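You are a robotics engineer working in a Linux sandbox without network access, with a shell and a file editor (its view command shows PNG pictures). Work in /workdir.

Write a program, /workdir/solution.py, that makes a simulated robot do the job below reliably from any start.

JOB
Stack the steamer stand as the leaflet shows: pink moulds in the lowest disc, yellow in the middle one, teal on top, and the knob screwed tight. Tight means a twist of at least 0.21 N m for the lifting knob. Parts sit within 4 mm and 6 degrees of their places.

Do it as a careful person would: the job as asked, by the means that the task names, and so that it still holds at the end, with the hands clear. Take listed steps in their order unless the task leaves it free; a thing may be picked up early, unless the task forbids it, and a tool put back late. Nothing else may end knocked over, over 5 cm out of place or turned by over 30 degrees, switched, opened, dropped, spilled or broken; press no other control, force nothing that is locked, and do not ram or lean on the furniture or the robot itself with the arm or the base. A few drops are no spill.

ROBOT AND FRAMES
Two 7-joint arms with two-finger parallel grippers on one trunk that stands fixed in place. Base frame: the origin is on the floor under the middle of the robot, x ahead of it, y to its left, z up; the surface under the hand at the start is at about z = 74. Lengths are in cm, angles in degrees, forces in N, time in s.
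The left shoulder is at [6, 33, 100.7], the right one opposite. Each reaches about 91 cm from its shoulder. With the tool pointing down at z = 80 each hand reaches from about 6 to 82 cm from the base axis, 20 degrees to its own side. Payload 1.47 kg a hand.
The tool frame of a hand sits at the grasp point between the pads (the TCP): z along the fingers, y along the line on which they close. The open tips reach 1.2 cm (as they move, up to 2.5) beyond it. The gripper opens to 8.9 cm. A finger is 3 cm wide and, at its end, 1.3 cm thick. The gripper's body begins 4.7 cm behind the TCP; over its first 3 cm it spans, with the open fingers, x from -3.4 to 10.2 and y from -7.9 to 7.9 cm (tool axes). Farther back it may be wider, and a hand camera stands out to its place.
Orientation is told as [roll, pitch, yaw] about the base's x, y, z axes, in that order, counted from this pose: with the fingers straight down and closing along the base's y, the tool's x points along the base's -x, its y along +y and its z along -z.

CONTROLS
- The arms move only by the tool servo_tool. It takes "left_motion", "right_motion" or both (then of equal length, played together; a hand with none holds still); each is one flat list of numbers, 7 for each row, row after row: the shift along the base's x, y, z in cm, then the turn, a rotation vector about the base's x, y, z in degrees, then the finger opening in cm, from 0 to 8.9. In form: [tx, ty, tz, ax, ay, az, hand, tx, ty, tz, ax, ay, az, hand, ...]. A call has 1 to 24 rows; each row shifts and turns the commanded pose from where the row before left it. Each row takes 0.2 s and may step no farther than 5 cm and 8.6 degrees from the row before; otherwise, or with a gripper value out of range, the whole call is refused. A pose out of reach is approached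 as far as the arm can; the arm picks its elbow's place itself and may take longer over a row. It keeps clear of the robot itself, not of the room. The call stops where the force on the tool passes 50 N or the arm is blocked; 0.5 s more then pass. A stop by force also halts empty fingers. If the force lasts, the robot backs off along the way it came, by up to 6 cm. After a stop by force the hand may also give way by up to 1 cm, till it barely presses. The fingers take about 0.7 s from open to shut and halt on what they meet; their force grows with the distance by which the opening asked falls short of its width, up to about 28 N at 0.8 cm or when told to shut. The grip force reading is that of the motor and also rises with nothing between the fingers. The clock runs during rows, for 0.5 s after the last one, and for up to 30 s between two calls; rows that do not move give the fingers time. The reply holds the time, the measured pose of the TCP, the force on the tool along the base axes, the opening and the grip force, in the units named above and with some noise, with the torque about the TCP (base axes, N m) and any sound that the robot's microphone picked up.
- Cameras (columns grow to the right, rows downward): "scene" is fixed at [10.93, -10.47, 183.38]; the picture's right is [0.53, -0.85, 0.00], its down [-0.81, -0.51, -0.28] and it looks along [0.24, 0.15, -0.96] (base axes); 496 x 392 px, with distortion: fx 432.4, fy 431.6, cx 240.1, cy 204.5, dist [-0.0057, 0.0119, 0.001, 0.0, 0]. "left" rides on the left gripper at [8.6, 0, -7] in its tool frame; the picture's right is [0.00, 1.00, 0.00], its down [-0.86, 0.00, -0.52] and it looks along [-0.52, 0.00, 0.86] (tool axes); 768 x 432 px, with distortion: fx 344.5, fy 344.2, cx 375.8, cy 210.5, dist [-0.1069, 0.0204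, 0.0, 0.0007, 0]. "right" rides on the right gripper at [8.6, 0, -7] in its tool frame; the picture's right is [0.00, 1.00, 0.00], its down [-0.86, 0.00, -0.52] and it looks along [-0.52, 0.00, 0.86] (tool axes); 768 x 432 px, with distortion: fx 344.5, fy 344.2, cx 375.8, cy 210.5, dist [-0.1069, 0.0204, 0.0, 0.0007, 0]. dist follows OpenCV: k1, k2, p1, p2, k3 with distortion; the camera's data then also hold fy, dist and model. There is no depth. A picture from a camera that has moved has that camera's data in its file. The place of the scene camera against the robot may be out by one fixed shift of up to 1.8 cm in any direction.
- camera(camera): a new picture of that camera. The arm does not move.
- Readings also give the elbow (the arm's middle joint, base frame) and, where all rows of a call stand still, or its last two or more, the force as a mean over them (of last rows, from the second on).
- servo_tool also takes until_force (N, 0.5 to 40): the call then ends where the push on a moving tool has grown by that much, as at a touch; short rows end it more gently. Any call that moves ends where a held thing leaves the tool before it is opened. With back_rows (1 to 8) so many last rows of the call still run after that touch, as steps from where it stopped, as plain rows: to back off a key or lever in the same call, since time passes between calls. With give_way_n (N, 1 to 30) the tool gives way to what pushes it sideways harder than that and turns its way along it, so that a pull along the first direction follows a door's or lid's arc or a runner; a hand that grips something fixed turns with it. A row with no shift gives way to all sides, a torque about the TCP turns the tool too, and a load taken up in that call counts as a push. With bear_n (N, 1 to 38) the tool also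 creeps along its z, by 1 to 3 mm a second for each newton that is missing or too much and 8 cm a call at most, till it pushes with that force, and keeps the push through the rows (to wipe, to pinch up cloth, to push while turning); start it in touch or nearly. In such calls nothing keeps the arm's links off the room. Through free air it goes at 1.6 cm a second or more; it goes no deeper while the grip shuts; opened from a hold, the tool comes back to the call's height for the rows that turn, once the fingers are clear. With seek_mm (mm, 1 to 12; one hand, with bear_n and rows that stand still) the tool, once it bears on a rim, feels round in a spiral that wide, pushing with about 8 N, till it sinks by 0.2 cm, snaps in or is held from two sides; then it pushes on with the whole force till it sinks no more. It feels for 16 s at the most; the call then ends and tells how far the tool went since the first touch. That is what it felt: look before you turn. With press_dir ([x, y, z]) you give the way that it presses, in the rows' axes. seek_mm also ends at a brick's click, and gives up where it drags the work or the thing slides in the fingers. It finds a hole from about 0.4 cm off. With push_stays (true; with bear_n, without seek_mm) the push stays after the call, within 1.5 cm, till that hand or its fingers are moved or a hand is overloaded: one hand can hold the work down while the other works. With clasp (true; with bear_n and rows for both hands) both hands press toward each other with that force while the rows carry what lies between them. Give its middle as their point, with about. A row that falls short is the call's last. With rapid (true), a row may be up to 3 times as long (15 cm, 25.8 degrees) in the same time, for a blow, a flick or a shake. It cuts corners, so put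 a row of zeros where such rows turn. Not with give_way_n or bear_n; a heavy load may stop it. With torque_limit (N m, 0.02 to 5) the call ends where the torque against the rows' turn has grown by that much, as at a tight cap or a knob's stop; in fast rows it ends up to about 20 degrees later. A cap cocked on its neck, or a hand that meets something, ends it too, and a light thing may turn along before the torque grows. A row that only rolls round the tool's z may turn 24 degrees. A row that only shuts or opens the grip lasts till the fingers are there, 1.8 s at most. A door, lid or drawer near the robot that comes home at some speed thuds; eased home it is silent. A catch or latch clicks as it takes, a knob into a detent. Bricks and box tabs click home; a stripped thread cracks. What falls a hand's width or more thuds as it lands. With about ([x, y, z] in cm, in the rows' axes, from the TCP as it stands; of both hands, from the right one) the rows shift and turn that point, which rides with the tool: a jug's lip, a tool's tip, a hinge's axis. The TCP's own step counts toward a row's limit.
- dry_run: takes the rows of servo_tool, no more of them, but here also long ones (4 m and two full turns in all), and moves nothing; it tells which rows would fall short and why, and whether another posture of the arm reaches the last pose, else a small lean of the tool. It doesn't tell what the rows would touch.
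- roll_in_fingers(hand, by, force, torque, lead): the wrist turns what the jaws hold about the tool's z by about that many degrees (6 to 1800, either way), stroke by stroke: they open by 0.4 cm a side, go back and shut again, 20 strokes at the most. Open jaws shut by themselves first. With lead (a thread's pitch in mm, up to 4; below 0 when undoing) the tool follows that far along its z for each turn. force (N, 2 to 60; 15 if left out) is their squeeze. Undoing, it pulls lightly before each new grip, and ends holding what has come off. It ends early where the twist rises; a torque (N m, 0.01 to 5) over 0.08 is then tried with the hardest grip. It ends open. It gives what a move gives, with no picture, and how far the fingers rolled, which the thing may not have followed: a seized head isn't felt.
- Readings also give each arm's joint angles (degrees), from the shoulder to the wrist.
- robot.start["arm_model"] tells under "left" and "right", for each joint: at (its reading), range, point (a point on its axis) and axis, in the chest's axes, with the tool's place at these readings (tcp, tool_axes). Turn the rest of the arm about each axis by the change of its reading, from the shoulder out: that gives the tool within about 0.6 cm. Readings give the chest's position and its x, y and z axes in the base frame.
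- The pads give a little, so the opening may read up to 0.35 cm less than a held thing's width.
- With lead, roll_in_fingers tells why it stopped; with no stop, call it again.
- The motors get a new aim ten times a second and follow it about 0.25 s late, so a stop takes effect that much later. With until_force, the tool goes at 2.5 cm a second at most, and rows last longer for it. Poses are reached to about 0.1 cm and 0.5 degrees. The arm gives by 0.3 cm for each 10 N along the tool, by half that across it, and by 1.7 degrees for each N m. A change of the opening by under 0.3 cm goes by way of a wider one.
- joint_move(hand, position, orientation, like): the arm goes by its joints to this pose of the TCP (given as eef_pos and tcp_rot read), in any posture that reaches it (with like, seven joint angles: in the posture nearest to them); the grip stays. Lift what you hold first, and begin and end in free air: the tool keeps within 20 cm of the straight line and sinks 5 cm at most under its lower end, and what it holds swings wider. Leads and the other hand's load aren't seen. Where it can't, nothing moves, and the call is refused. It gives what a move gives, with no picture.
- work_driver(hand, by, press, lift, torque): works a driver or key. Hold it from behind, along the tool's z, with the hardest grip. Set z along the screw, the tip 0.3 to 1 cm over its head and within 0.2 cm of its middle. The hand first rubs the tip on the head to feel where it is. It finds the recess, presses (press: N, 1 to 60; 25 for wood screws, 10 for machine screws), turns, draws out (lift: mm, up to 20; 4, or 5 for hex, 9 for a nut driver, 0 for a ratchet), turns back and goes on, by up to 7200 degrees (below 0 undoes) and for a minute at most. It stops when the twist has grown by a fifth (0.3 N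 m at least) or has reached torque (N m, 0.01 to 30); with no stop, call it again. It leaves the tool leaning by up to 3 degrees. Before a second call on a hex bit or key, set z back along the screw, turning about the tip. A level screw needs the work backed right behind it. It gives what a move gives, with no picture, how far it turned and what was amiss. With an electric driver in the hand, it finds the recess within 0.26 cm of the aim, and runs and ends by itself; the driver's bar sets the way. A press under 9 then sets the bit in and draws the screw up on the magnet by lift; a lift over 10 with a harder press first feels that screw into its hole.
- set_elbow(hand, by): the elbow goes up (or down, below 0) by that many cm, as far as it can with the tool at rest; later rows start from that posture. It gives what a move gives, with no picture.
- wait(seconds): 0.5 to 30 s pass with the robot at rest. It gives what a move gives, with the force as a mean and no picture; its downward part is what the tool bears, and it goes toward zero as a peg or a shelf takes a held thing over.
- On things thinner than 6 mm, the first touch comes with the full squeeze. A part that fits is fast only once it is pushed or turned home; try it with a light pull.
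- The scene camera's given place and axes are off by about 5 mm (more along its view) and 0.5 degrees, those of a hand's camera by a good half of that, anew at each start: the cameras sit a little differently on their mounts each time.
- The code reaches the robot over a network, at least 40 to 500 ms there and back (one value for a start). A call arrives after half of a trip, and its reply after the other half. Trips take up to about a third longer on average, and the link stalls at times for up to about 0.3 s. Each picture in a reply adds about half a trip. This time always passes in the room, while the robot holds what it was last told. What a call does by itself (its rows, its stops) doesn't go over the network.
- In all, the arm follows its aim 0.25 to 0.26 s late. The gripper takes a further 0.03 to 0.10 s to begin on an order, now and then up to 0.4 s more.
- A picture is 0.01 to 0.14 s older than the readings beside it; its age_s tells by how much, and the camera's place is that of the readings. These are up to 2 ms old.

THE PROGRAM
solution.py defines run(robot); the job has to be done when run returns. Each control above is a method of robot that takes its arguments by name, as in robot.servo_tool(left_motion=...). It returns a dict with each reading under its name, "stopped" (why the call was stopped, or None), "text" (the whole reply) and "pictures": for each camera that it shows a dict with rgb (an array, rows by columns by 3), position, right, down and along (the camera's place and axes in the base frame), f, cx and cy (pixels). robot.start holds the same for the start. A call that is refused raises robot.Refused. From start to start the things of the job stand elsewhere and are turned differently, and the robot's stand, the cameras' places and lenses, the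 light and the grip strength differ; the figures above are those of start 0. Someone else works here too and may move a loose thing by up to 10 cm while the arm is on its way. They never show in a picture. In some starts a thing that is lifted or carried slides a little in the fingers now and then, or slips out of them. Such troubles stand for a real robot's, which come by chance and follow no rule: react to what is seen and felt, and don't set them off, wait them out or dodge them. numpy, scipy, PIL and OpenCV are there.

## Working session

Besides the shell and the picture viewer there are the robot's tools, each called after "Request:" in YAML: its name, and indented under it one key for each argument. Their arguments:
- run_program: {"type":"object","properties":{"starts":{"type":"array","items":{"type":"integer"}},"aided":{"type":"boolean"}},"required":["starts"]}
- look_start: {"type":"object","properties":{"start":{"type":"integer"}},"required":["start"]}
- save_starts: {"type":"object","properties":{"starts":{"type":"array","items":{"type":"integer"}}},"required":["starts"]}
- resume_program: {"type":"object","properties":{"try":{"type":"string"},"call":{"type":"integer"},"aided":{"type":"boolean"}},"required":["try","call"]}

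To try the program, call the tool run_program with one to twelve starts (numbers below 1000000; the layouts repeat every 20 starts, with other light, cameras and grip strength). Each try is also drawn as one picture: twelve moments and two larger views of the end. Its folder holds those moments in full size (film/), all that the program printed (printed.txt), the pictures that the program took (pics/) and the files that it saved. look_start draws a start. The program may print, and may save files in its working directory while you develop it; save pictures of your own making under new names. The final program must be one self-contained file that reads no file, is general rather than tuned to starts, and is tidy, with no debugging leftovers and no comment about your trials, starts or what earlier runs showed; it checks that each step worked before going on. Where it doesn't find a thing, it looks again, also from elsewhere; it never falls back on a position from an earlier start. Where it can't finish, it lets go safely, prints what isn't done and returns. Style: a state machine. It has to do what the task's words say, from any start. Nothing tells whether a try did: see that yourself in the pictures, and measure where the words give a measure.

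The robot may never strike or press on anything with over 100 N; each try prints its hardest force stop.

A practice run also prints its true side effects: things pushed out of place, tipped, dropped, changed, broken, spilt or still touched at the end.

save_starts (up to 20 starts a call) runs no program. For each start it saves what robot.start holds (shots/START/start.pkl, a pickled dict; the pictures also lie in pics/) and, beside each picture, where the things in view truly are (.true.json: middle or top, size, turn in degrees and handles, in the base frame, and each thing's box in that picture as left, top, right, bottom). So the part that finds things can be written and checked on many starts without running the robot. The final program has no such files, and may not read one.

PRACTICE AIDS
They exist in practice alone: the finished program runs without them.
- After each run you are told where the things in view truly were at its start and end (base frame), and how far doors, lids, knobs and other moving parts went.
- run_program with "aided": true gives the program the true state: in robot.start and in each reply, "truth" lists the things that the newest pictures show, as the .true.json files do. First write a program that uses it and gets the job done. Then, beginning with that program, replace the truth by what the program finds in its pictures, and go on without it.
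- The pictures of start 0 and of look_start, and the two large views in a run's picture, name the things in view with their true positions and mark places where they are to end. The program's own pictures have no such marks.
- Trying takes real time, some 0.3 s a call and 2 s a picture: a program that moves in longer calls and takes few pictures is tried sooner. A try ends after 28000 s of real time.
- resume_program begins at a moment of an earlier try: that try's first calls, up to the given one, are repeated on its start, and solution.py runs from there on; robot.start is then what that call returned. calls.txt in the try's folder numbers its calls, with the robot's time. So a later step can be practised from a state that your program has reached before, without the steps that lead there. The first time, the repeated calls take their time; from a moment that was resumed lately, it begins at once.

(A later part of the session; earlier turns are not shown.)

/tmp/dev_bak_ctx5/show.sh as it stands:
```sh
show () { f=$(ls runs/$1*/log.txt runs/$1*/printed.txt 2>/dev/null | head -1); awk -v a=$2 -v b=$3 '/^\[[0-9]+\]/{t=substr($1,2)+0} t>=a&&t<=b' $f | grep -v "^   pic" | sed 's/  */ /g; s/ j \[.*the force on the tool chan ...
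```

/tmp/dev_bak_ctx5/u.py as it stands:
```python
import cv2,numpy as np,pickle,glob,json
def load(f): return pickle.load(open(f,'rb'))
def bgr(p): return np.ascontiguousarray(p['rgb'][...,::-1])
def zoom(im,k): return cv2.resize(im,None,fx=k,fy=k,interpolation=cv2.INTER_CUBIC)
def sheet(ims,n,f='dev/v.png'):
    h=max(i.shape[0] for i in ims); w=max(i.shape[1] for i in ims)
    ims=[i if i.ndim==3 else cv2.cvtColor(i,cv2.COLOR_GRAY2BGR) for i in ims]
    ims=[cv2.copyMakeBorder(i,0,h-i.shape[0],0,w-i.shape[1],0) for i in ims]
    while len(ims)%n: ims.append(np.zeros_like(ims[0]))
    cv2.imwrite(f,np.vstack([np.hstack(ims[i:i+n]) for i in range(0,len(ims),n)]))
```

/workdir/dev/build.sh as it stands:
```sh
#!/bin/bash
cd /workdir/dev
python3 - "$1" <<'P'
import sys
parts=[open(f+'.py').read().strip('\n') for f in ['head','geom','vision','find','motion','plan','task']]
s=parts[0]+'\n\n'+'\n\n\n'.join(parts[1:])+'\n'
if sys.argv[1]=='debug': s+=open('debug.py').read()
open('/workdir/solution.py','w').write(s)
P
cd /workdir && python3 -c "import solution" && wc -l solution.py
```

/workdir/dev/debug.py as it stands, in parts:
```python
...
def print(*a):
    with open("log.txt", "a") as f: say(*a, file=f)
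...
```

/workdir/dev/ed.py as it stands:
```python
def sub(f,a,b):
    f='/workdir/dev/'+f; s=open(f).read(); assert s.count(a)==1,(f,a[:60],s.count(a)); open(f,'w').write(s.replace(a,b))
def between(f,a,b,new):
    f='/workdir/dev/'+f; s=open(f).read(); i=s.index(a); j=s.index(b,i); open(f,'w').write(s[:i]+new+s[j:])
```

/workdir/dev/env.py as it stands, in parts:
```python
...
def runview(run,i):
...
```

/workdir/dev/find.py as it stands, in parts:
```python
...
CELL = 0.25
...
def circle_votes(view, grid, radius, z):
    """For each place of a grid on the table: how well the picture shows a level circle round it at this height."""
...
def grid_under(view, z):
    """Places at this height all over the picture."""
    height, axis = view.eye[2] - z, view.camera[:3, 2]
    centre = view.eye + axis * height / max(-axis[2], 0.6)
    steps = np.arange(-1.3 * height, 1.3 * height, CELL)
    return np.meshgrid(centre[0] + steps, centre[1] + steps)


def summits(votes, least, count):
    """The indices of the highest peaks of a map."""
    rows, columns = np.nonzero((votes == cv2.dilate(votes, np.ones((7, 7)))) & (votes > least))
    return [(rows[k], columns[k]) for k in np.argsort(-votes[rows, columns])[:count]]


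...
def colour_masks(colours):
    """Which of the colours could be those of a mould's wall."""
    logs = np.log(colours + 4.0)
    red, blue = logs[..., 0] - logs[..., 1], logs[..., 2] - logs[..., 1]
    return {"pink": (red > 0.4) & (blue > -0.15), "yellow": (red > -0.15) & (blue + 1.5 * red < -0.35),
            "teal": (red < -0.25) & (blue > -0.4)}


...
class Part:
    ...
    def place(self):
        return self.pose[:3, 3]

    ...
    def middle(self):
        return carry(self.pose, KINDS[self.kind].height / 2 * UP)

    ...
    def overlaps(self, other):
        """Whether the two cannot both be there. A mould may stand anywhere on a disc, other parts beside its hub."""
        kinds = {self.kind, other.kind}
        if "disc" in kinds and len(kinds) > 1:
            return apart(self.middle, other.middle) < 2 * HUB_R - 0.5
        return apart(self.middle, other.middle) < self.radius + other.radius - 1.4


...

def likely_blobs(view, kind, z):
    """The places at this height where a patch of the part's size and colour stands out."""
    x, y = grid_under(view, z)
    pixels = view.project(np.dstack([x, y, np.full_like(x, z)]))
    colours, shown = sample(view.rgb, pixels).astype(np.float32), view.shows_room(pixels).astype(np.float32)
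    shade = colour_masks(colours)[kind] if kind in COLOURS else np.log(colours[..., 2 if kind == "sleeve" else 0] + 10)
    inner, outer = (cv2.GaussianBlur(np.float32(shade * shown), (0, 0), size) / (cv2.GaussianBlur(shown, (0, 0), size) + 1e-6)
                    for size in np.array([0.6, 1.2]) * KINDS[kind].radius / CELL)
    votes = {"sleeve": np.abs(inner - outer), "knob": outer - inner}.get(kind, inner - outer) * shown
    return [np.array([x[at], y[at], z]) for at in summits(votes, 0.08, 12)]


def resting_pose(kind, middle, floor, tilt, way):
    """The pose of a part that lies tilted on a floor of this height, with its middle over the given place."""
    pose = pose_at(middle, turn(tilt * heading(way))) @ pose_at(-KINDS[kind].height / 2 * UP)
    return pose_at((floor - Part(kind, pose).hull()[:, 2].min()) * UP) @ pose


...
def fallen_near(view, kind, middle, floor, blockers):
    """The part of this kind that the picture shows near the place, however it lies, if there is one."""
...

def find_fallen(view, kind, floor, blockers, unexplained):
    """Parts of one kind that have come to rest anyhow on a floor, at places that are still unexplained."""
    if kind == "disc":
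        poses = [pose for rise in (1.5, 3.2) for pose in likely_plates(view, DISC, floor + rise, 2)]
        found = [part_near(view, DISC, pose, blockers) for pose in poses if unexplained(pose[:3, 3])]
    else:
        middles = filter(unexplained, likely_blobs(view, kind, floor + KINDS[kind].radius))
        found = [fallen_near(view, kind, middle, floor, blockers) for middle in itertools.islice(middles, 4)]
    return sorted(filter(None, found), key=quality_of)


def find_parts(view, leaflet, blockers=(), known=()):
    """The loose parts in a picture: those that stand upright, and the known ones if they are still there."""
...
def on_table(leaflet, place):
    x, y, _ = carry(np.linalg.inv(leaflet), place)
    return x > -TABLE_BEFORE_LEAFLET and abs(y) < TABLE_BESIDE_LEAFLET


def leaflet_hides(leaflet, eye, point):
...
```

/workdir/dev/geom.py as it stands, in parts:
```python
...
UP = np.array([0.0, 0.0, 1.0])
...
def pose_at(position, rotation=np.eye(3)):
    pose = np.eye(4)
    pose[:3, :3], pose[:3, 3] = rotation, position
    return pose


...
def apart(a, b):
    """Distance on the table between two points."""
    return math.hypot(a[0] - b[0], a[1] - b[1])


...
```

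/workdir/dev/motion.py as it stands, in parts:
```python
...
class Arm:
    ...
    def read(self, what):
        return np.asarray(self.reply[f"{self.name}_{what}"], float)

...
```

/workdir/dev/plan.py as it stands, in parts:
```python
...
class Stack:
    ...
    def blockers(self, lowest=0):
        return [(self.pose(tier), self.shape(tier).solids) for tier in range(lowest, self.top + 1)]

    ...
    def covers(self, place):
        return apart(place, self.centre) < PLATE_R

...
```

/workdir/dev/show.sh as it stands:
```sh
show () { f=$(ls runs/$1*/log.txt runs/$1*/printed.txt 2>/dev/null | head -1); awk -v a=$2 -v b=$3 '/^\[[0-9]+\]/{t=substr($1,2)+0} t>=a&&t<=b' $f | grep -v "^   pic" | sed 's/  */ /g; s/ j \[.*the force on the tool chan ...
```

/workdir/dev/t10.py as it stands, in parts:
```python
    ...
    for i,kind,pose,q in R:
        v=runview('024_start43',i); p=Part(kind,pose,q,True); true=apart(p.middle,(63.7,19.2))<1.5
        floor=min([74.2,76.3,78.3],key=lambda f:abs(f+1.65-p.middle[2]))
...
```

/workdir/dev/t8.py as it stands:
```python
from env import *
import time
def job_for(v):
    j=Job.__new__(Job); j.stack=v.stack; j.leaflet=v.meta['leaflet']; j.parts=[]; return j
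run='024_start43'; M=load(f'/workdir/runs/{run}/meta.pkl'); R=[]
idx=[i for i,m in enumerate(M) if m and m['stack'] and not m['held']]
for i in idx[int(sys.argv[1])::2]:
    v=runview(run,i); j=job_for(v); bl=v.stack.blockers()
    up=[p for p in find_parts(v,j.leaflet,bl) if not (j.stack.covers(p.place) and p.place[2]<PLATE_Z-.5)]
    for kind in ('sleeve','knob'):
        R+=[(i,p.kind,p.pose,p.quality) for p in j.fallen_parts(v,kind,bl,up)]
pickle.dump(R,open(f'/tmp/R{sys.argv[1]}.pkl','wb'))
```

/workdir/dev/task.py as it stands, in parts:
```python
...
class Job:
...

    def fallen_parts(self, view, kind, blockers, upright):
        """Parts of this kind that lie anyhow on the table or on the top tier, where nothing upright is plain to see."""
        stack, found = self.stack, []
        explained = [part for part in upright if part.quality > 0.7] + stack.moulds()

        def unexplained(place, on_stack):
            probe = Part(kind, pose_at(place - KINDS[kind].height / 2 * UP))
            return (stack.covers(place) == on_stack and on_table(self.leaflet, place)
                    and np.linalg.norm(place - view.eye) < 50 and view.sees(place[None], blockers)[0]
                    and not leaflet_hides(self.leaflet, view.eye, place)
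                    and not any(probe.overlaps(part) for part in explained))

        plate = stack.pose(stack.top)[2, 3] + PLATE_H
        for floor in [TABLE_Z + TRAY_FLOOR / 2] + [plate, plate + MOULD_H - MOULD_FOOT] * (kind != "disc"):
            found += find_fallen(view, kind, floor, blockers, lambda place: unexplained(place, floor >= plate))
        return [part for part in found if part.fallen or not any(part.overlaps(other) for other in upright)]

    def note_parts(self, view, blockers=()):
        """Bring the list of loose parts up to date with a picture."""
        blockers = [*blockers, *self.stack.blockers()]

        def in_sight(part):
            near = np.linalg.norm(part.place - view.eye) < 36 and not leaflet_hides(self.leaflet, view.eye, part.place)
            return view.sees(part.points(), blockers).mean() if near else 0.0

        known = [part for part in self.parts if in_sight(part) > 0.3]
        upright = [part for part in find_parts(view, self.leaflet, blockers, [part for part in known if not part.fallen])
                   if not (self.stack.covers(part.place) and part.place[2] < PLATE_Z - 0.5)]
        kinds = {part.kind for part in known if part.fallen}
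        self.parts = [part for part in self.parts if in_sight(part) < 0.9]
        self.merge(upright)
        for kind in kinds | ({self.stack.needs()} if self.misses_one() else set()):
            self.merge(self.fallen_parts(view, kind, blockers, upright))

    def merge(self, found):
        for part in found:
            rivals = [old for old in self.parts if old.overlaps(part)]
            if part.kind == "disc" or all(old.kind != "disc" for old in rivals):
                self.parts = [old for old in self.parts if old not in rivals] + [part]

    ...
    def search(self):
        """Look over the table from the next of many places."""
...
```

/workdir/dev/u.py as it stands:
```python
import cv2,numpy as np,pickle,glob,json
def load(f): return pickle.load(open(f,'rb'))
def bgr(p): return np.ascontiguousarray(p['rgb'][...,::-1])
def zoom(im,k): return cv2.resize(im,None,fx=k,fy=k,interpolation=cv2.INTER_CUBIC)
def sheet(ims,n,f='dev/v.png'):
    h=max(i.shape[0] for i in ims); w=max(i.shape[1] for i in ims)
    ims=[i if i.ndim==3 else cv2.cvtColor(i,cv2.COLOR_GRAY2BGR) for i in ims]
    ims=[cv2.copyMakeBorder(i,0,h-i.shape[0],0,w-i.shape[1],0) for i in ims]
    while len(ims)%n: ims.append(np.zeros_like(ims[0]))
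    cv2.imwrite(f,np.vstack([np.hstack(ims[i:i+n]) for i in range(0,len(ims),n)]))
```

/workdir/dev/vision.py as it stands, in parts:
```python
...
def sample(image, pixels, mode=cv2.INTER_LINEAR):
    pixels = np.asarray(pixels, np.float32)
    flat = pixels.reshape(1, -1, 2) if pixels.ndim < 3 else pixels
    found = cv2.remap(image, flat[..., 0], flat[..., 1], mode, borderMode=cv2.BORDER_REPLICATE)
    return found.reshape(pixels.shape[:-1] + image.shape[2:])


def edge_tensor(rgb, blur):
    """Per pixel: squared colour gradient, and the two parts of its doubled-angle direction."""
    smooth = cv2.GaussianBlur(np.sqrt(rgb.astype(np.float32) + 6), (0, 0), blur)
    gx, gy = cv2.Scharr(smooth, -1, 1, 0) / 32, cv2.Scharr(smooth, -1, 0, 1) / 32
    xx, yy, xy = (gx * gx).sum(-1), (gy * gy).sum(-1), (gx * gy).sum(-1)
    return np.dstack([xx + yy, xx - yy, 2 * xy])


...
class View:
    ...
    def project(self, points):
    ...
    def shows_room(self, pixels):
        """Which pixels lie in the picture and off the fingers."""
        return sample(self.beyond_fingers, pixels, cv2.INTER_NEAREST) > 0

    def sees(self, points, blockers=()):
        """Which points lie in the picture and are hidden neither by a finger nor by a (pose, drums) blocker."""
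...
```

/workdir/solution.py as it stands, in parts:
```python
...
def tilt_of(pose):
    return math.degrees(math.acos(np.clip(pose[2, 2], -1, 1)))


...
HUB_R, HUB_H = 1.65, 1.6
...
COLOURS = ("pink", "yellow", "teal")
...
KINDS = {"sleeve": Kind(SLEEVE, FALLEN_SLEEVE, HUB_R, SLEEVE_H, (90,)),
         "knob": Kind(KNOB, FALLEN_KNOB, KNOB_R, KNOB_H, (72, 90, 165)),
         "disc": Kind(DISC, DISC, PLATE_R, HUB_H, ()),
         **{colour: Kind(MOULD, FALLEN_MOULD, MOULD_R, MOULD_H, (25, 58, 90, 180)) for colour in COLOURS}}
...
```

Request:
run_program:
  starts: [41,46,49,52]
  aided: true

```text
start 41: the program ran to its end; ended at 520 s after 192 calls; force stops 0; side effects: none; picture: runs/025_start41/film.png
truly, at the start (base frame, cm): steamer stand middle [54.2, 4.2, 81.0], turned 103.0 degrees; pink cake mould middle [42.6, 44.9, 76.0], turned -90.0 degrees; pink cake mould middle [50.8, 36.3, 76.0], turned -90.0 degrees; pink cake mould middle [46.2, -34.2, 76.0], turned 30.0 degrees; pink cake mould middle [51.5, -15.9, 76.0], turned -90.0 degrees; spacer sleeve middle [68.7, 47.7, 75.9], turned -172.0 degrees; steamer disc middle [63.3, 33.5, 75.2], turned -90.0 degrees; yellow cake mould middle [40.9, 26.2, 76.0], turned 71.0 degrees; yellow cake mould middle [50.8, 44.9, 76.0], turned -90.0 degrees; yellow cake mould middle [43.3, -24.5, 76.0], turned -90.0 degrees; yellow cake mould middle [59.3, -35.0, 76.0], turned 88.0 degrees; spacer sleeve middle [40.5, -42.6, 75.5], turned -23.0 degrees; steamer disc middle [64.0, -21.7, 75.2], turned -90.0 degrees; teal cake mould middle [42.6, 36.3, 76.0], turned -90.0 degrees; teal cake mould middle [69.0, 14.8, 75.6], turned 9.0 degrees; teal cake mould middle [43.3, -15.9, 76.0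], turned -90.0 degrees
truly, at the end (base frame, cm): steamer stand middle [54.2, 4.2, 81.0], turned 103.0 degrees; pink cake mould middle [42.6, 44.9, 76.0], turned -90.0 degrees; pink cake mould middle [50.8, 36.3, 76.0], turned -90.0 degrees; pink cake mould middle [46.2, -34.2, 76.0], turned 30.0 degrees; pink cake mould middle [51.5, -15.9, 76.0], turned -90.0 degrees; spacer sleeve middle [49.9, 26.9, 75.9], turned -143.0 degrees; steamer disc middle [63.3, 33.5, 75.2], turned -90.0 degrees; yellow cake mould middle [40.9, 26.2, 76.0], turned 71.0 degrees; yellow cake mould middle [50.8, 44.9, 76.0], turned -90.0 degrees; yellow cake mould middle [43.3, -24.5, 76.0], turned -90.0 degrees; yellow cake mould middle [59.3, -35.0, 76.0], turned 88.0 degrees; spacer sleeve middle [40.6, -42.6, 75.5], turned -16.0 degrees; steamer disc middle [64.0, -21.7, 75.2], turned -90.0 degrees; teal cake mould middle [42.6, 36.3, 76.0], turned -90.0 degrees; teal cake mould middle [44.2, 16.4, 75.6], turned -1.0 degrees; teal cake mould middle [43.3, -15.9, 76.0], turned -90.0 degrees

start 46: the program ran to its end; ended at 768 s after 248 calls; force stops 0; side effects: none; picture: runs/025_start46/film.png
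truly, at the start (base frame, cm): steamer stand middle [53.0, -2.2, 81.0], turned -115.0 degrees; pink cake mould middle [45.7, 35.0, 76.0], turned -124.0 degrees; pink cake mould middle [55.9, 25.6, 76.0], turned -88.0 degrees; pink cake mould middle [45.9, -39.9, 76.0], turned -164.0 degrees; pink cake mould middle [55.7, -23.3, 76.0], turned -89.0 degrees; spacer sleeve middle [71.8, 46.2, 75.5], turned -127.0 degrees; steamer disc middle [68.5, 24.9, 75.2], turned 2.0 degrees; yellow cake mould middle [47.9, 16.8, 76.0], turned -88.0 degrees; yellow cake mould middle [55.6, 34.2, 76.0], turned -88.0 degrees; yellow cake mould middle [46.2, -31.4, 76.0], turned -15.0 degrees; yellow cake mould middle [57.4, -43.6, 76.0], turned 17.0 degrees; spacer sleeve middle [89.2, -30.7, 75.5], turned 96.0 degrees; steamer disc middle [68.4, -28.9, 75.2], turned -89.0 degrees; teal cake mould middle [47.7, 25.4, 76.0], turned -88.0 degrees; teal cake mould middle [56.1, 17.0, 76.0], turned -88.0 degrees; teal cake mould middle [47.5, -23.5, 76.0], turned -89.0 degrees
truly, at the end (base frame, cm): steamer stand middle [53.0, -2.2, 81.0], turned -115.0 degrees; pink cake mould middle [45.7, 35.0, 76.0], turned -124.0 degrees; pink cake mould middle [55.9, 25.6, 76.0], turned -88.0 degrees; pink cake mould middle [45.9, -39.9, 76.0], turned -164.0 degrees; pink cake mould middle [55.7, -23.3, 76.0], turned -89.0 degrees; spacer sleeve middle [46.4, -14.3, 75.5], turned 120.0 degrees; steamer disc middle [68.5, 24.9, 75.2], turned 2.0 degrees; yellow cake mould middle [47.9, 16.8, 76.0], turned -88.0 degrees; yellow cake mould middle [55.6, 34.2, 76.0], turned -88.0 degrees; yellow cake mould middle [46.2, -31.4, 76.0], turned -15.0 degrees; yellow cake mould middle [57.4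, -43.6, 76.0], turned 17.0 degrees; spacer sleeve middle [89.2, -30.7, 75.5], turned 96.0 degrees; steamer disc middle [68.4, -28.9, 75.2], turned -89.0 degrees; teal cake mould middle [47.7, 25.4, 76.0], turned -88.0 degrees; teal cake mould middle [56.1, 17.0, 76.0], turned -88.0 degrees; teal cake mould middle [47.5, -23.5, 76.0], turned -89.0 degrees

start 49: the program ran to its end; ended at 622 s after 226 calls; force stops 0; side effects: none; picture: runs/025_start49/film.png
truly, at the start (base frame, cm): steamer stand middle [57.8, 8.9, 81.0], turned -63.0 degrees; pink cake mould middle [47.3, 60.0, 75.6], turned -30.0 degrees; pink cake mould middle [56.5, 41.5, 76.0], turned -90.0 degrees; pink cake mould middle [48.3, -28.1, 76.0], turned -90.0 degrees; pink cake mould middle [56.5, -10.9, 76.0], turned -90.0 degrees; spacer sleeve middle [73.9, 16.8, 75.5], turned 147.0 degrees; steamer disc middle [69.0, 38.7, 75.2], turned -90.0 degrees; yellow cake mould middle [50.1, 32.3, 76.0], turned 5.0 degrees; yellow cake mould middle [56.5, 50.1, 76.0], turned -90.0 degrees; yellow cake mould middle [48.3, -19.5, 76.0], turned -90.0 degrees; yellow cake mould middle [55.5, -27.5, 76.0], turned 80.0 degrees; spacer sleeve middle [69.9, -38.4, 75.5], turned -32.0 degrees; steamer disc middle [69.0, -16.7, 75.2], turned -90.0 degrees; teal cake mould middle [48.3, 41.5, 76.0], turned -90.0 degrees; teal cake mould middle [60.5, 25.4, 75.6], turned -104.0 degrees; teal cake mould middle [48.3, -10.9, 76.0], turned -90.0 degrees
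truly, at the end (base frame, cm): steamer stand middle [57.8, 8.9, 81.0], turned -63.0 degrees; pink cake mould middle [47.3, 60.0, 75.6], turned -30.0 degrees; pink cake mould middle [56.5, 41.5, 76.0], turned -90.0 degrees; pink cake mould middle [48.3, -28.1, 76.0], turned -90.0 degrees; pink cake mould middle [56.5, -10.9, 76.0], turned -90.0 degrees; spacer sleeve middle [70.2, 22.2, 75.5], turned 149.0 degrees; steamer disc middle [69.0, 38.7, 75.2], turned -90.0 degrees; yellow cake mould middle [50.1, 32.3, 76.0], turned 5.0 degrees; yellow cake mould middle [56.5, 50.1, 76.0], turned -90.0 degrees; yellow cake mould middle [55.5, -27.5, 76.0], turned 80.0 degrees; spacer sleeve middle [69.9, -38.3, 75.5], turned -15.0 degrees; steamer disc middle [69.0, -16.7, 75.2], turned -90.0 degrees; teal cake mould middle [48.3, 41.5, 76.0], turned -90.0 degrees; teal cake mould middle [49.0, 22.3, 75.6], turned -165.0 degrees; teal cake mould middle [56.5, -19.5, 76.0], turned -90.0 degrees; lifting knob middle [54.0, -36.3, 75.6], turned 89.0 degrees

start 52: the program ran to its end; ended at 717 s after 254 calls; force stops 0; side effects: none; picture: runs/025_start52/film.png
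truly, at the start (base frame, cm): steamer stand middle [51.0, -5.7, 81.0], turned -87.0 degrees; pink cake mould middle [48.0, 44.9, 75.6], turned 82.0 degrees; pink cake mould middle [46.5, 26.5, 76.0], turned -90.0 degrees; pink cake mould middle [38.3, -43.1, 76.0], turned -90.0 degrees; pink cake mould middle [46.5, -25.9, 76.0], turned -90.0 degrees; spacer sleeve middle [44.8, 7.7, 75.5], turned -162.0 degrees; steamer disc middle [59.0, 23.7, 75.2], turned -90.0 degrees; yellow cake mould middle [38.3, 17.9, 76.0], turned -90.0 degrees; yellow cake mould middle [46.5, 35.1, 76.0], turned -90.0 degrees; yellow cake mould middle [37.0, -33.4, 76.0], turned 103.0 degrees; yellow cake mould middle [46.5, -43.1, 76.0], turned -90.0 degrees; spacer sleeve middle [65.1, -13.3, 75.5], turned -119.0 degrees; steamer disc middle [59.0, -31.7, 75.2], turned -90.0 degrees; teal cake mould middle [38.3, 26.5, 76.0], turned -90.0 degrees; teal cake mould middle [57.4, 8.5, 75.6], turned 54.0 degrees; teal cake mould middle [38.3, -25.9, 76.0], turned -90.0 degrees
truly, at the end (base frame, cm): steamer stand middle [51.0, -5.7, 81.0], turned -87.0 degrees; pink cake mould middle [48.0, 44.9, 75.6], turned 82.0 degrees; pink cake mould middle [46.5, 26.5, 76.0], turned -90.0 degrees; pink cake mould middle [38.3, -43.1, 76.0], turned -90.0 degrees; pink cake mould middle [46.5, -25.9, 76.0], turned -90.0 degrees; spacer sleeve middle [39.1, 7.3, 75.5], turned -91.0 degrees; steamer disc middle [59.0, 23.7, 75.2], turned -90.0 degrees; yellow cake mould middle [38.3, 17.9, 76.0], turned -90.0 degrees; yellow cake mould middle [46.5, 35.1, 76.0], turned -90.0 degrees; yellow cake mould middle [37.0, -33.4, 76.0], turned 103.0 degrees; yellow cake mould middle [46.5, -43.1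, 76.0], turned -90.0 degrees; spacer sleeve middle [65.1, -13.3, 75.5], turned -119.0 degrees; steamer disc middle [59.0, -31.7, 75.2], turned -90.0 degrees; teal cake mould middle [37.7, -15.3, 75.6], turned -44.0 degrees; teal cake mould middle [57.4, 8.5, 75.6], turned 54.0 degrees; teal cake mould middle [38.3, -25.9, 76.0], turned -90.0 degrees
```

```bash
cd /workdir; source dev/show.sh; for s in 41 46 49 52; do echo == $s; show 025_start$s 0 900 300 | grep "^LAY\|^RIGHT\|^SEEN\|^NO\|^The\|^No\|travel\|^ ! .*\(short\|reach\|blocked\|sound\)" | sed 's/axis \[[^]]*\]//g; s/fallen=//g' | awk '/^SEEN/{n++; s=s" |"substr($0,5,60); next} {if(s)print "  seen"s; s=""; print}' | cut -c1-190; done
```

```text
== 41
LAY sleeve cost 1.4 -20
  seen | [42.57 1.06 75.57]  q0.99 True | [42.47 1.1 75.61]  q0.93 True |
LAY knob cost inf 0
LAY teal cost 1.6 -20
  seen | [50.36 18.07 76.7 ]  q0.77 True | [50.41 18.06 76.69]  q0.87 True | [50.38 18.16 76.58]  q0.81 True
RIGHT teal left lean 60 cost 3.1 [50.88 20. 77.35 0. 60. 74.93] [44. 16.36 74.2 ] cpu 2
  seen | [44.28 16.35 75.56]  q0.81 False
LAY sleeve cost 1.8 -20
  seen | [61.68 17.87 75.47]  q0.88 True | | [61.68 17.7 75.73]  q0.87 True [42.55 1.23 75.78]  q0.94 Tr
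RIGHT sleeve right lean 60 cost 3.0 [ 40.59 2.4 77.09 0. 60. -210.8 ] [ 40.55 -42.59 73.96] cpu 1
  seen | [61.62 17.7 75.68]  q0.91 True [ 40.61 -42.59 75.44]  q0.86
RIGHT sleeve left lean 60 cost 3.2 [ 61.06 19.92 77. 0. 60. 104.13] [50. 26.86 74.2 ] cpu 2
  seen | [49.95 26.91 75.78]  q0.91 False
Not done: stopped at the sleeve part.
== 46
LAY sleeve cost 2.4 -20
  seen | [ 46.63 -14.51 75.49]  q0.82 True | | [ 46.48 -14.55 75.52]  q0.94 True
RIGHT sleeve left lean 60 cost 3.7 [ 44.2 -14.47 76.84 0. 60. 177.98] [65.84 8.16 74.2 ] cpu 1
  seen | [65.77 8.12 75.61]  q0.87 False
LAY knob cost 2.9 -20
  seen | [ 70.74 -39.77 75.71]  q0.93 True | [ 70.7 -39.75 75.67]  q0.88 True | [ 70.79 -39.69 75.67]  q0.88 True
RIGHT knob right lean 40 cost 2.7 [ 70.47 -41.58 77.45 0. 40. -99.56] [ 65.84 -12.84 74.2 ] cpu 1
  seen | [ 65.83 -12.7 75.71]  q0.81 False
LAY teal cost 1.2 -20
  seen | [ 45.8 -14.28 76.83]  q0.84 True | [ 45.94 -14.28 76.7 ]  q0.76 True | [ 45.86 -14.41 76.72]  q0.83 True
RIGHT teal right lean 60 cost 3.2 [ 44.01 -13.94 77.51 0. 60. -194.27] [ 55.31 -32.95 74.26] cpu 1
  seen | [ 55.39 -33.11 75.9 ]  q0.91 False
LAY sleeve cost 3.1 -20
  seen | [46.39 6.32 75.62]  q0.91 True | | [46.21 6.39 75.56]  q0.80 True
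RIGHT sleeve right lean 60 cost 5.0 [ 44.18 6.87 76.77 0. 60. -193.27] [ 46.34 -14.34 74.2 ] cpu 1
  seen | [ 46.38 -14.2 75.68]  q0.81 False
Not done: stopped at the sleeve part.
== 49
LAY sleeve cost 3.0 -20
  seen | [56.52 -2.49 75.6 ]  q0.97 True | |
LAY knob cost 3.1 -20
  seen | [ 63.92 -28.87 75.71]  q0.92 True | [ 63.88 -28.89 75.78]  q0.88 True | [ 63.92 -28.86 75.75]  q0.86 True
RIGHT knob right lean 60 cost 1.5 [ 63.14 -31.62 77.27 0. 60. -105.76] [ 53.89 -36.35 74.14] cpu 1
  seen | [ 53.9 -36.23 75.8 ]  q0.87 False
LAY teal cost 1.2 -20
  seen | [69.96 24.07 76.91]  q0.55 True | [70.05 24.05 76.63]  q0.75 True | [70.04 24.11 76.64]  q0.83 True
RIGHT teal left lean 60 cost 3.0 [ 69.55 25.96 77.41 0. 60. 104.97] [49.04 22.16 74.2 ] cpu 1
  seen | [48.98 22.3 75.51]  q0.74 False
LAY sleeve cost 4.8 -20
  seen | [55.02 20.58 75.75]  q0.88 True | | [56.41 -2.3 75.79]  q0.90 True [54.98 20.48 75.51]  q0.90 T
RIGHT sleeve left lean 50 cost 12.6 [56.22 21.64 76.94 0. 50. 42.96] [70.04 22.16 74.2 ] cpu 1
  seen | [56.41 -2.3 75.79]  q0.90 True [70.07 22.18 75.7 ]  q0.81 F
RIGHT sleeve right lean 40 cost 7.0 [ 56.39 -3.63 77.38 0. 40. -91. ] [ 69.96 -38.31 74.06] cpu 2
  seen | [ 69.86 -38.26 75.58]  q0.85 False
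Not done: stopped at the sleeve part.
== 52
LAY sleeve cost 1.8 -20
  seen | [39.31 1.31 75.55]  q0.92 True | | [39.21 1.26 75.53]  q0.93 True
RIGHT sleeve left lean 60 cost 3.8 [ 36.97 1.34 76.82 0. 60. 177.85] [39.18 5.75 74.2 ] cpu 2
  seen | [38.96 5.6 75.61]  q0.90 False
LAY knob cost 2.1 -20
  seen | [37.88 -3. 75.66]  q0.87 True | [37.97 -2.97 75.62]  q0.89 True | [37.97 -3.09 75.67]  q0.83 True
RIGHT knob right lean 50 cost 4.9 [ 35.61 -1.94 77.28 0. 50. -205.87] [ 52.17 -53.36 74.14] cpu 2
  seen | [ 52.09 -53.22 75.72]  q0.85 False
LAY teal cost 1.3 -20
  seen | [37.45 -3.22 76.56]  q0.85 True | [37.5 -3.3 76.84]  q0.74 True | [37.5 -3.13 76.83]  q0.79 True
RIGHT teal right lean 60 cost 2.6 [ 35.59 -3.07 77.61 0. 60. -181.87] [ 37.68 -15.25 74.2 ] cpu 2
 ! right [ 30.28 -2.65 93.46 0.2 58.1 -182. ] -> [ 29.97 -2.89 80.86 0. 60. -181.87] F [-0.2 0.2 0.1] o 6.81 j [175. 118. -93. 153. 75. 63. 28.] right hand out of reach, approached as far as
 travel failed right [ 30.28 -2.65 93.46 0.2 58.1 -182. ] [ 29.97 -2.89 80.86 0. 60. -181.87]
 ! right [ 35.33 -1.51 97.52 0.8 58.4 -181.6 ] -> [ 56.02 2.29 112.36 0. 60. -181.87] F [0.8 0.7 0. ] o 6.81 j [162. 100. -99. 148. 69. 48. 22.] right hand out of reach, approached as far as
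 travel failed right [ 35.33 -1.51 97.52 0.8 58.4 -181.6 ] [ 56.02 2.29 112.36 0. 60. -181.87]
 ! right [ 30.66 -2.88 94.44 -0.6 60.1 -182.4 ] -> [ 29.97 -2.89 80.86 0. 60. -181.87] F [-1.3 -0.3 -0.3] o 6.81 j [175. 117. -93. 154. 74. 61. 28.] right hand out of reach, approached as fa
 travel failed right [ 30.66 -2.88 94.44 -0.6 60.1 -182.4 ] [ 29.97 -2.89 80.86 0. 60. -181.87]
  seen | [37.39 -3.22 76.68]  q0.80 True
RIGHT teal left lean 60 cost 2.7 [ 35.48 -3.21 77.45 0. 60. 179.68] [ 37.68 -15.25 74.2 ] cpu 1
  seen | [ 37.75 -15.26 75.69]  q0.82 False
LAY sleeve cost 1.5 -20
  seen | [37.83 -3.28 75.54]  q0.96 True | [37.75 -3.27 75.57]  q0.87 True | [37.71 -3.33 75.6 ]  q0.92 True
RIGHT sleeve left lean 60 cost 3.2 [ 35.44 -3.24 76.91 0. 60. 177.9 ] [39.18 7.25 74.2 ] cpu 2
  seen | [39.14 7.27 75.61]  q0.86 False
Not done: stopped at the sleeve part.
```

```bash
cd /workdir/dev; cat > t11.py <<'EOF'
from env import *
import re
ims=[]
for s in (41,46,49,52):
    run=f'025_start{s}'; L=open(f'/workdir/runs/{run}/log.txt').read().split('\n'); kind=None; last=None
    for n,l in enumerate(L):
        if l.startswith('LAY'): kind=l.split()[1]; last=None
        if l.startswith('   pic'): pic=int(l.split()[1])
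        if l.startswith('SEEN') and kind=='sleeve':
            if len(l)>6: last=np.array(re.search(r'\[(.*?)\]',l)[1].split(),float)
            elif last is not None:
                v=runview(run,pic); bl=v.stack.blockers(); B=likely_blobs(v,kind,75.85); r=fallen_near(v,kind,np.r_[last[:2],75.85],74.2,bl)
                print(run,pic,'blob rank',[k for k,b in enumerate(B) if apart(b,last)<1.5],'direct',r and (round(r.quality,2),r.fallen), 'sees',v.sees(last[None],bl))
                c=v.project(last).astype(int); im=cv2.copyMakeBorder(v.rgb[...,::-1].copy(),60,60,60,60,0)[c[1]:c[1]+120,c[0]:c[0]+120]; ims.append(zoom(im,1.5))
sheet(ims,8,'v.png')
EOF
python3 t11.py
```

```text
025_start41 18 blob rank [] direct (0.88, True) sees [ True]
025_start41 33 blob rank [] direct (0.85, True) sees [ True]
025_start46 17 blob rank [] direct (0.91, True) sees [ True]
025_start46 47 blob rank [] direct (0.83, True) sees [ True]
025_start49 17 blob rank [] direct (0.84, True) sees [ True]
025_start49 18 blob rank [] direct (0.96, True) sees [ True]
025_start49 43 blob rank [] direct (0.83, True) sees [ True]
025_start52 17 blob rank [] direct (0.82, True) sees [ True]
```

View /workdir/dev/v.png

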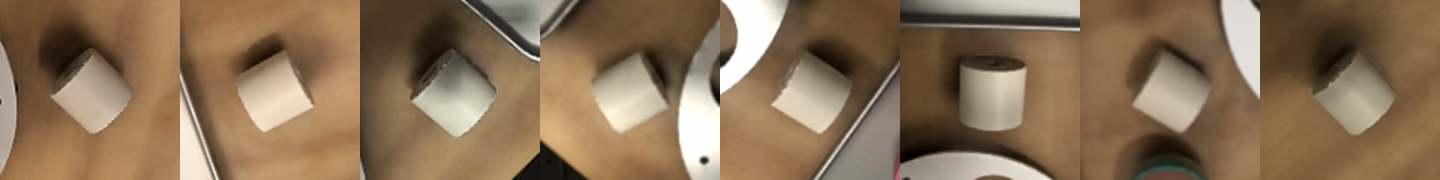

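```bash
cd /workdir/dev; cat > t12.py <<'EOF'
from env import *
import re
def box_votes(view,grid,half,z):
    soft = cv2.GaussianBlur(view.rgb, (0, 0), max(0.3 * CELL * view.focal[0] / (view.eye[2] - z), 0.3))
    pixels = view.project(np.dstack([*grid, np.full_like(grid[0], z)]))
    tensor = edge_tensor(sample(soft, pixels), 0.8)
    field = tensor / (tensor[..., :1] + 2 * view.faint) * view.shows_room(pixels)[..., None]
    cells=np.arange(-12,13); u,v=np.meshgrid(cells,cells); out=[]
    for a in np.radians(np.arange(0,90,15)):
        sides=[]
        for b in a+np.pi/2*np.arange(4):
            p,q=u*np.cos(b)+v*np.sin(b),v*np.cos(b)-u*np.sin(b)
            band=np.exp(-.5*((p-half/CELL)/1.3)**2)*(np.abs(q)<0.8*half/CELL)
            sides.append(cv2.filter2D(field[...,1]*np.cos(2*b)+field[...,2]*np.sin(2*b),-1,band/band.sum(),borderType=cv2.BORDER_CONSTANT))
        out.append(np.sort(sides,0)[:2].mean(0))
    return np.max(out,0)
C=[]
for run in ['024_start43']+[f'025_start{s}' for s in (41,46,49,52)]:
    L=open(f'/workdir/runs/{run}/log.txt').read().split('\n'); kind=None; last=None
    for n,l in enumerate(L):
        if l.startswith('LAY'): kind=l.split()[1]; last=None; k=0
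        if l.startswith('   pic'): pic=int(l.split()[1])
        if l.startswith('SEEN') and kind=='sleeve' and k<3:
            k+=1
            if last is None: last=np.array(re.search(r'\[(.*?)\]',l)[1].split(),float)
            C.append((run,pic,last))
res={k:[] for k in ('abs','bright','box','circle')}
for run,pic,last in C:
    v=runview(run,pic); bl=v.stack.blockers(); z=75.85; leaf=v.meta['leaflet']
    up=[p for p in find_parts(v,leaf,bl) if p.quality>.7]
    def unexplained(place):
        probe=Part('sleeve',pose_at(place-1.5*UP))
        return not v.stack.covers(place) and on_table(leaf,place) and np.linalg.norm(place-v.eye)<50 and v.sees(place[None],bl)[0] and not leaflet_hides(leaf,v.eye,place) and not any(probe.overlaps(p) for p in up)
    x,y=grid_under(v,z); px=v.project(np.dstack([x,y,np.full_like(x,z)])); col,shown=sample(v.rgb,px).astype(np.float32),v.shows_room(px).astype(np.float32)
    shade=np.log(col[...,2]+10); i,o=(cv2.GaussianBlur(np.float32(shade*shown),(0,0),s)/(cv2.GaussianBlur(shown,(0,0),s)+1e-6) for s in np.array([.6,1.2])*1.65/CELL)
    for k,votes in dict(abs=np.abs(i-o)*shown,bright=(i-o)*shown,box=box_votes(v,(x,y),1.65,z),circle=circle_votes(v,(x,y),1.75,z)).items():
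        B=list(itertools.islice(filter(unexplained,(np.array([x[a],y[a],z]) for a in summits(votes,0.03,300))),30))
        res[k].append(next((n for n,b in enumerate(B) if apart(b,last)<1.1),99))
for k,r in res.items(): print(k,r)
EOF
python3 t12.py
```

```text
abs [0, 10, 0, 0, 2, 3, 0, 14, 3, 0, 3, 1, 3, 1, 0, 1, 5, 2, 0, 3, 0, 2, 1, 0, 2, 1, 2]
bright [0, 3, 0, 0, 0, 0, 0, 5, 1, 0, 1, 1, 1, 0, 0, 0, 0, 0, 0, 0, 0, 1, 0, 0, 0, 0, 1]
box [0, 0, 0, 0, 0, 0, 0, 2, 0, 0, 0, 0, 0, 0, 0, 0, 0, 0, 0, 0, 0, 0, 0, 0, 0, 0, 0]
circle [0, 0, 0, 0, 0, 1, 0, 1, 1, 0, 1, 1, 0, 0, 0, 0, 0, 0, 0, 0, 0, 0, 0, 0, 0, 1, 0]
```

```bash
cd /workdir/dev; python3 - <<'EOF'
from ed import *
between('find.py','def likely_blobs(','def resting_pose(','''def blob_votes(view, grid, kind, z):
    """For each place of a grid: how much a patch of the part's size and colour stands out there at this height."""
    pixels = view.project(np.dstack([*grid, np.full_like(grid[0], z)]))
    colours, shown = sample(view.rgb, pixels).astype(np.float32), view.shows_room(pixels).astype(np.float32)
    shade = np.float32(shown * (colour_masks(colours)[kind] if kind in COLOURS else -np.log(colours[..., 0] + 10)))
    inner, outer = (cv2.GaussianBlur(shade, (0, 0), size) / (cv2.GaussianBlur(shown, (0, 0), size) + 1e-6)
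                    for size in np.array([0.6, 1.2]) * KINDS[kind].radius / CELL)
    return (inner - outer) * shown


def likely_middles(view, kind, z):
    """The likeliest places at this height for the middle of a part that lies anyhow."""
    x, y = grid = grid_under(view, z)
    votes = circle_votes(view, grid, HUB_R + 0.1, z) if kind == "sleeve" else blob_votes(view, grid, kind, z)
    return [np.array([x[at], y[at], z]) for at in summits(votes, 0.08, 100)]


''')
sub('find.py','''def find_fallen(view, kind, floor, blockers, unexplained):
    """Parts of one kind that have come to rest anyhow on a floor, at places that are still unexplained."""''','''def find_fallen(view, kind, floor, blockers, unexplained, known):
    """Parts of one kind that lie anyhow on a floor at places still unexplained; the known places are tried first."""''')
sub('find.py','''        middles = filter(unexplained, likely_blobs(view, kind, floor + KINDS[kind].radius))
''','''        z = floor + KINDS[kind].radius
        middles = filter(unexplained, [place for place in known if abs(place[2] - z) < 1] + likely_middles(view, kind, z))
''')
sub('task.py','def fallen_parts(self, view, kind, blockers, upright):','def fallen_parts(self, view, kind, blockers, upright, known):')
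sub('task.py','''        stack, found = self.stack, []
''','''        stack, found = self.stack, []
        places = [part.middle for part in known if part.fallen and part.kind == kind]
''')
sub('task.py','lambda place: unexplained(place, floor >= plate))','lambda place: unexplained(place, floor >= plate), places)')
sub('task.py','self.merge(self.fallen_parts(view, kind, blockers, upright))','self.merge(self.fallen_parts(view, kind, blockers, upright, known))')
sub('task.py','''        return [part for part in found if part.fallen or not any(part.overlaps(other) for other in upright)]''','''        return [part for part in sorted(found, key=quality_of)
                if part.fallen or not any(part.overlaps(other) for other in upright)]''')
sub('find.py','''    return sorted(filter(None, found), key=quality_of)


def find_parts''','''    return filter(None, found)


def find_parts''')
sub('t8.py','j.fallen_parts(v,kind,bl,up)','j.fallen_parts(v,kind,bl,up,[])')
EOF
(python3 t8.py 0 & python3 t8.py 1; wait); python3 -c "
from env import *
for i,k,p,q in sorted(load('/tmp/R0.pkl')+load('/tmp/R1.pkl'),key=lambda r:r[:2]): print(i,k,Part(k,p).middle.round(1),'%.2f'%q,'t%.0f'%tilt_of(p),end=' | ')"; cd ..; dev/build.sh debug; python3 -c "import solution"; cp solution.py dev/sol_026.py
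```

```text
5 sleeve [63.7 19.4 75.5] 0.87 t95 | 6 sleeve [63.6 19.4 75.7] 0.84 t95 | 7 sleeve [63.6 19.3 75.8] 0.98 t91 | 10 sleeve [63.8 19.3 75.6] 0.91 t91 | 12 sleeve [63.4 19.2 75.3] 0.88 t92 | 13 sleeve [63.4 19.7 75.5] 0.90 t93 | 21 knob [ 68.3 -28.8  76. ] 0.87 t68 | 22 knob [ 68.3 -28.8  75.7] 0.88 t91 | 23 knob [ 68.3 -28.8  75.9] 0.86 t68 | 25 knob [ 68.3 -28.8  75.9] 0.81 t69 | 31 sleeve [63.3 19.7 75.6] 0.90 t91 | 36 sleeve [63.1 20.2 75.6] 0.81 t93 | 43 sleeve [63.6 20.  75.7] 0.77 t90 | 48 sleeve [63.2 20.2 75.6] 0.81 t100 | 1901 solution.py
```

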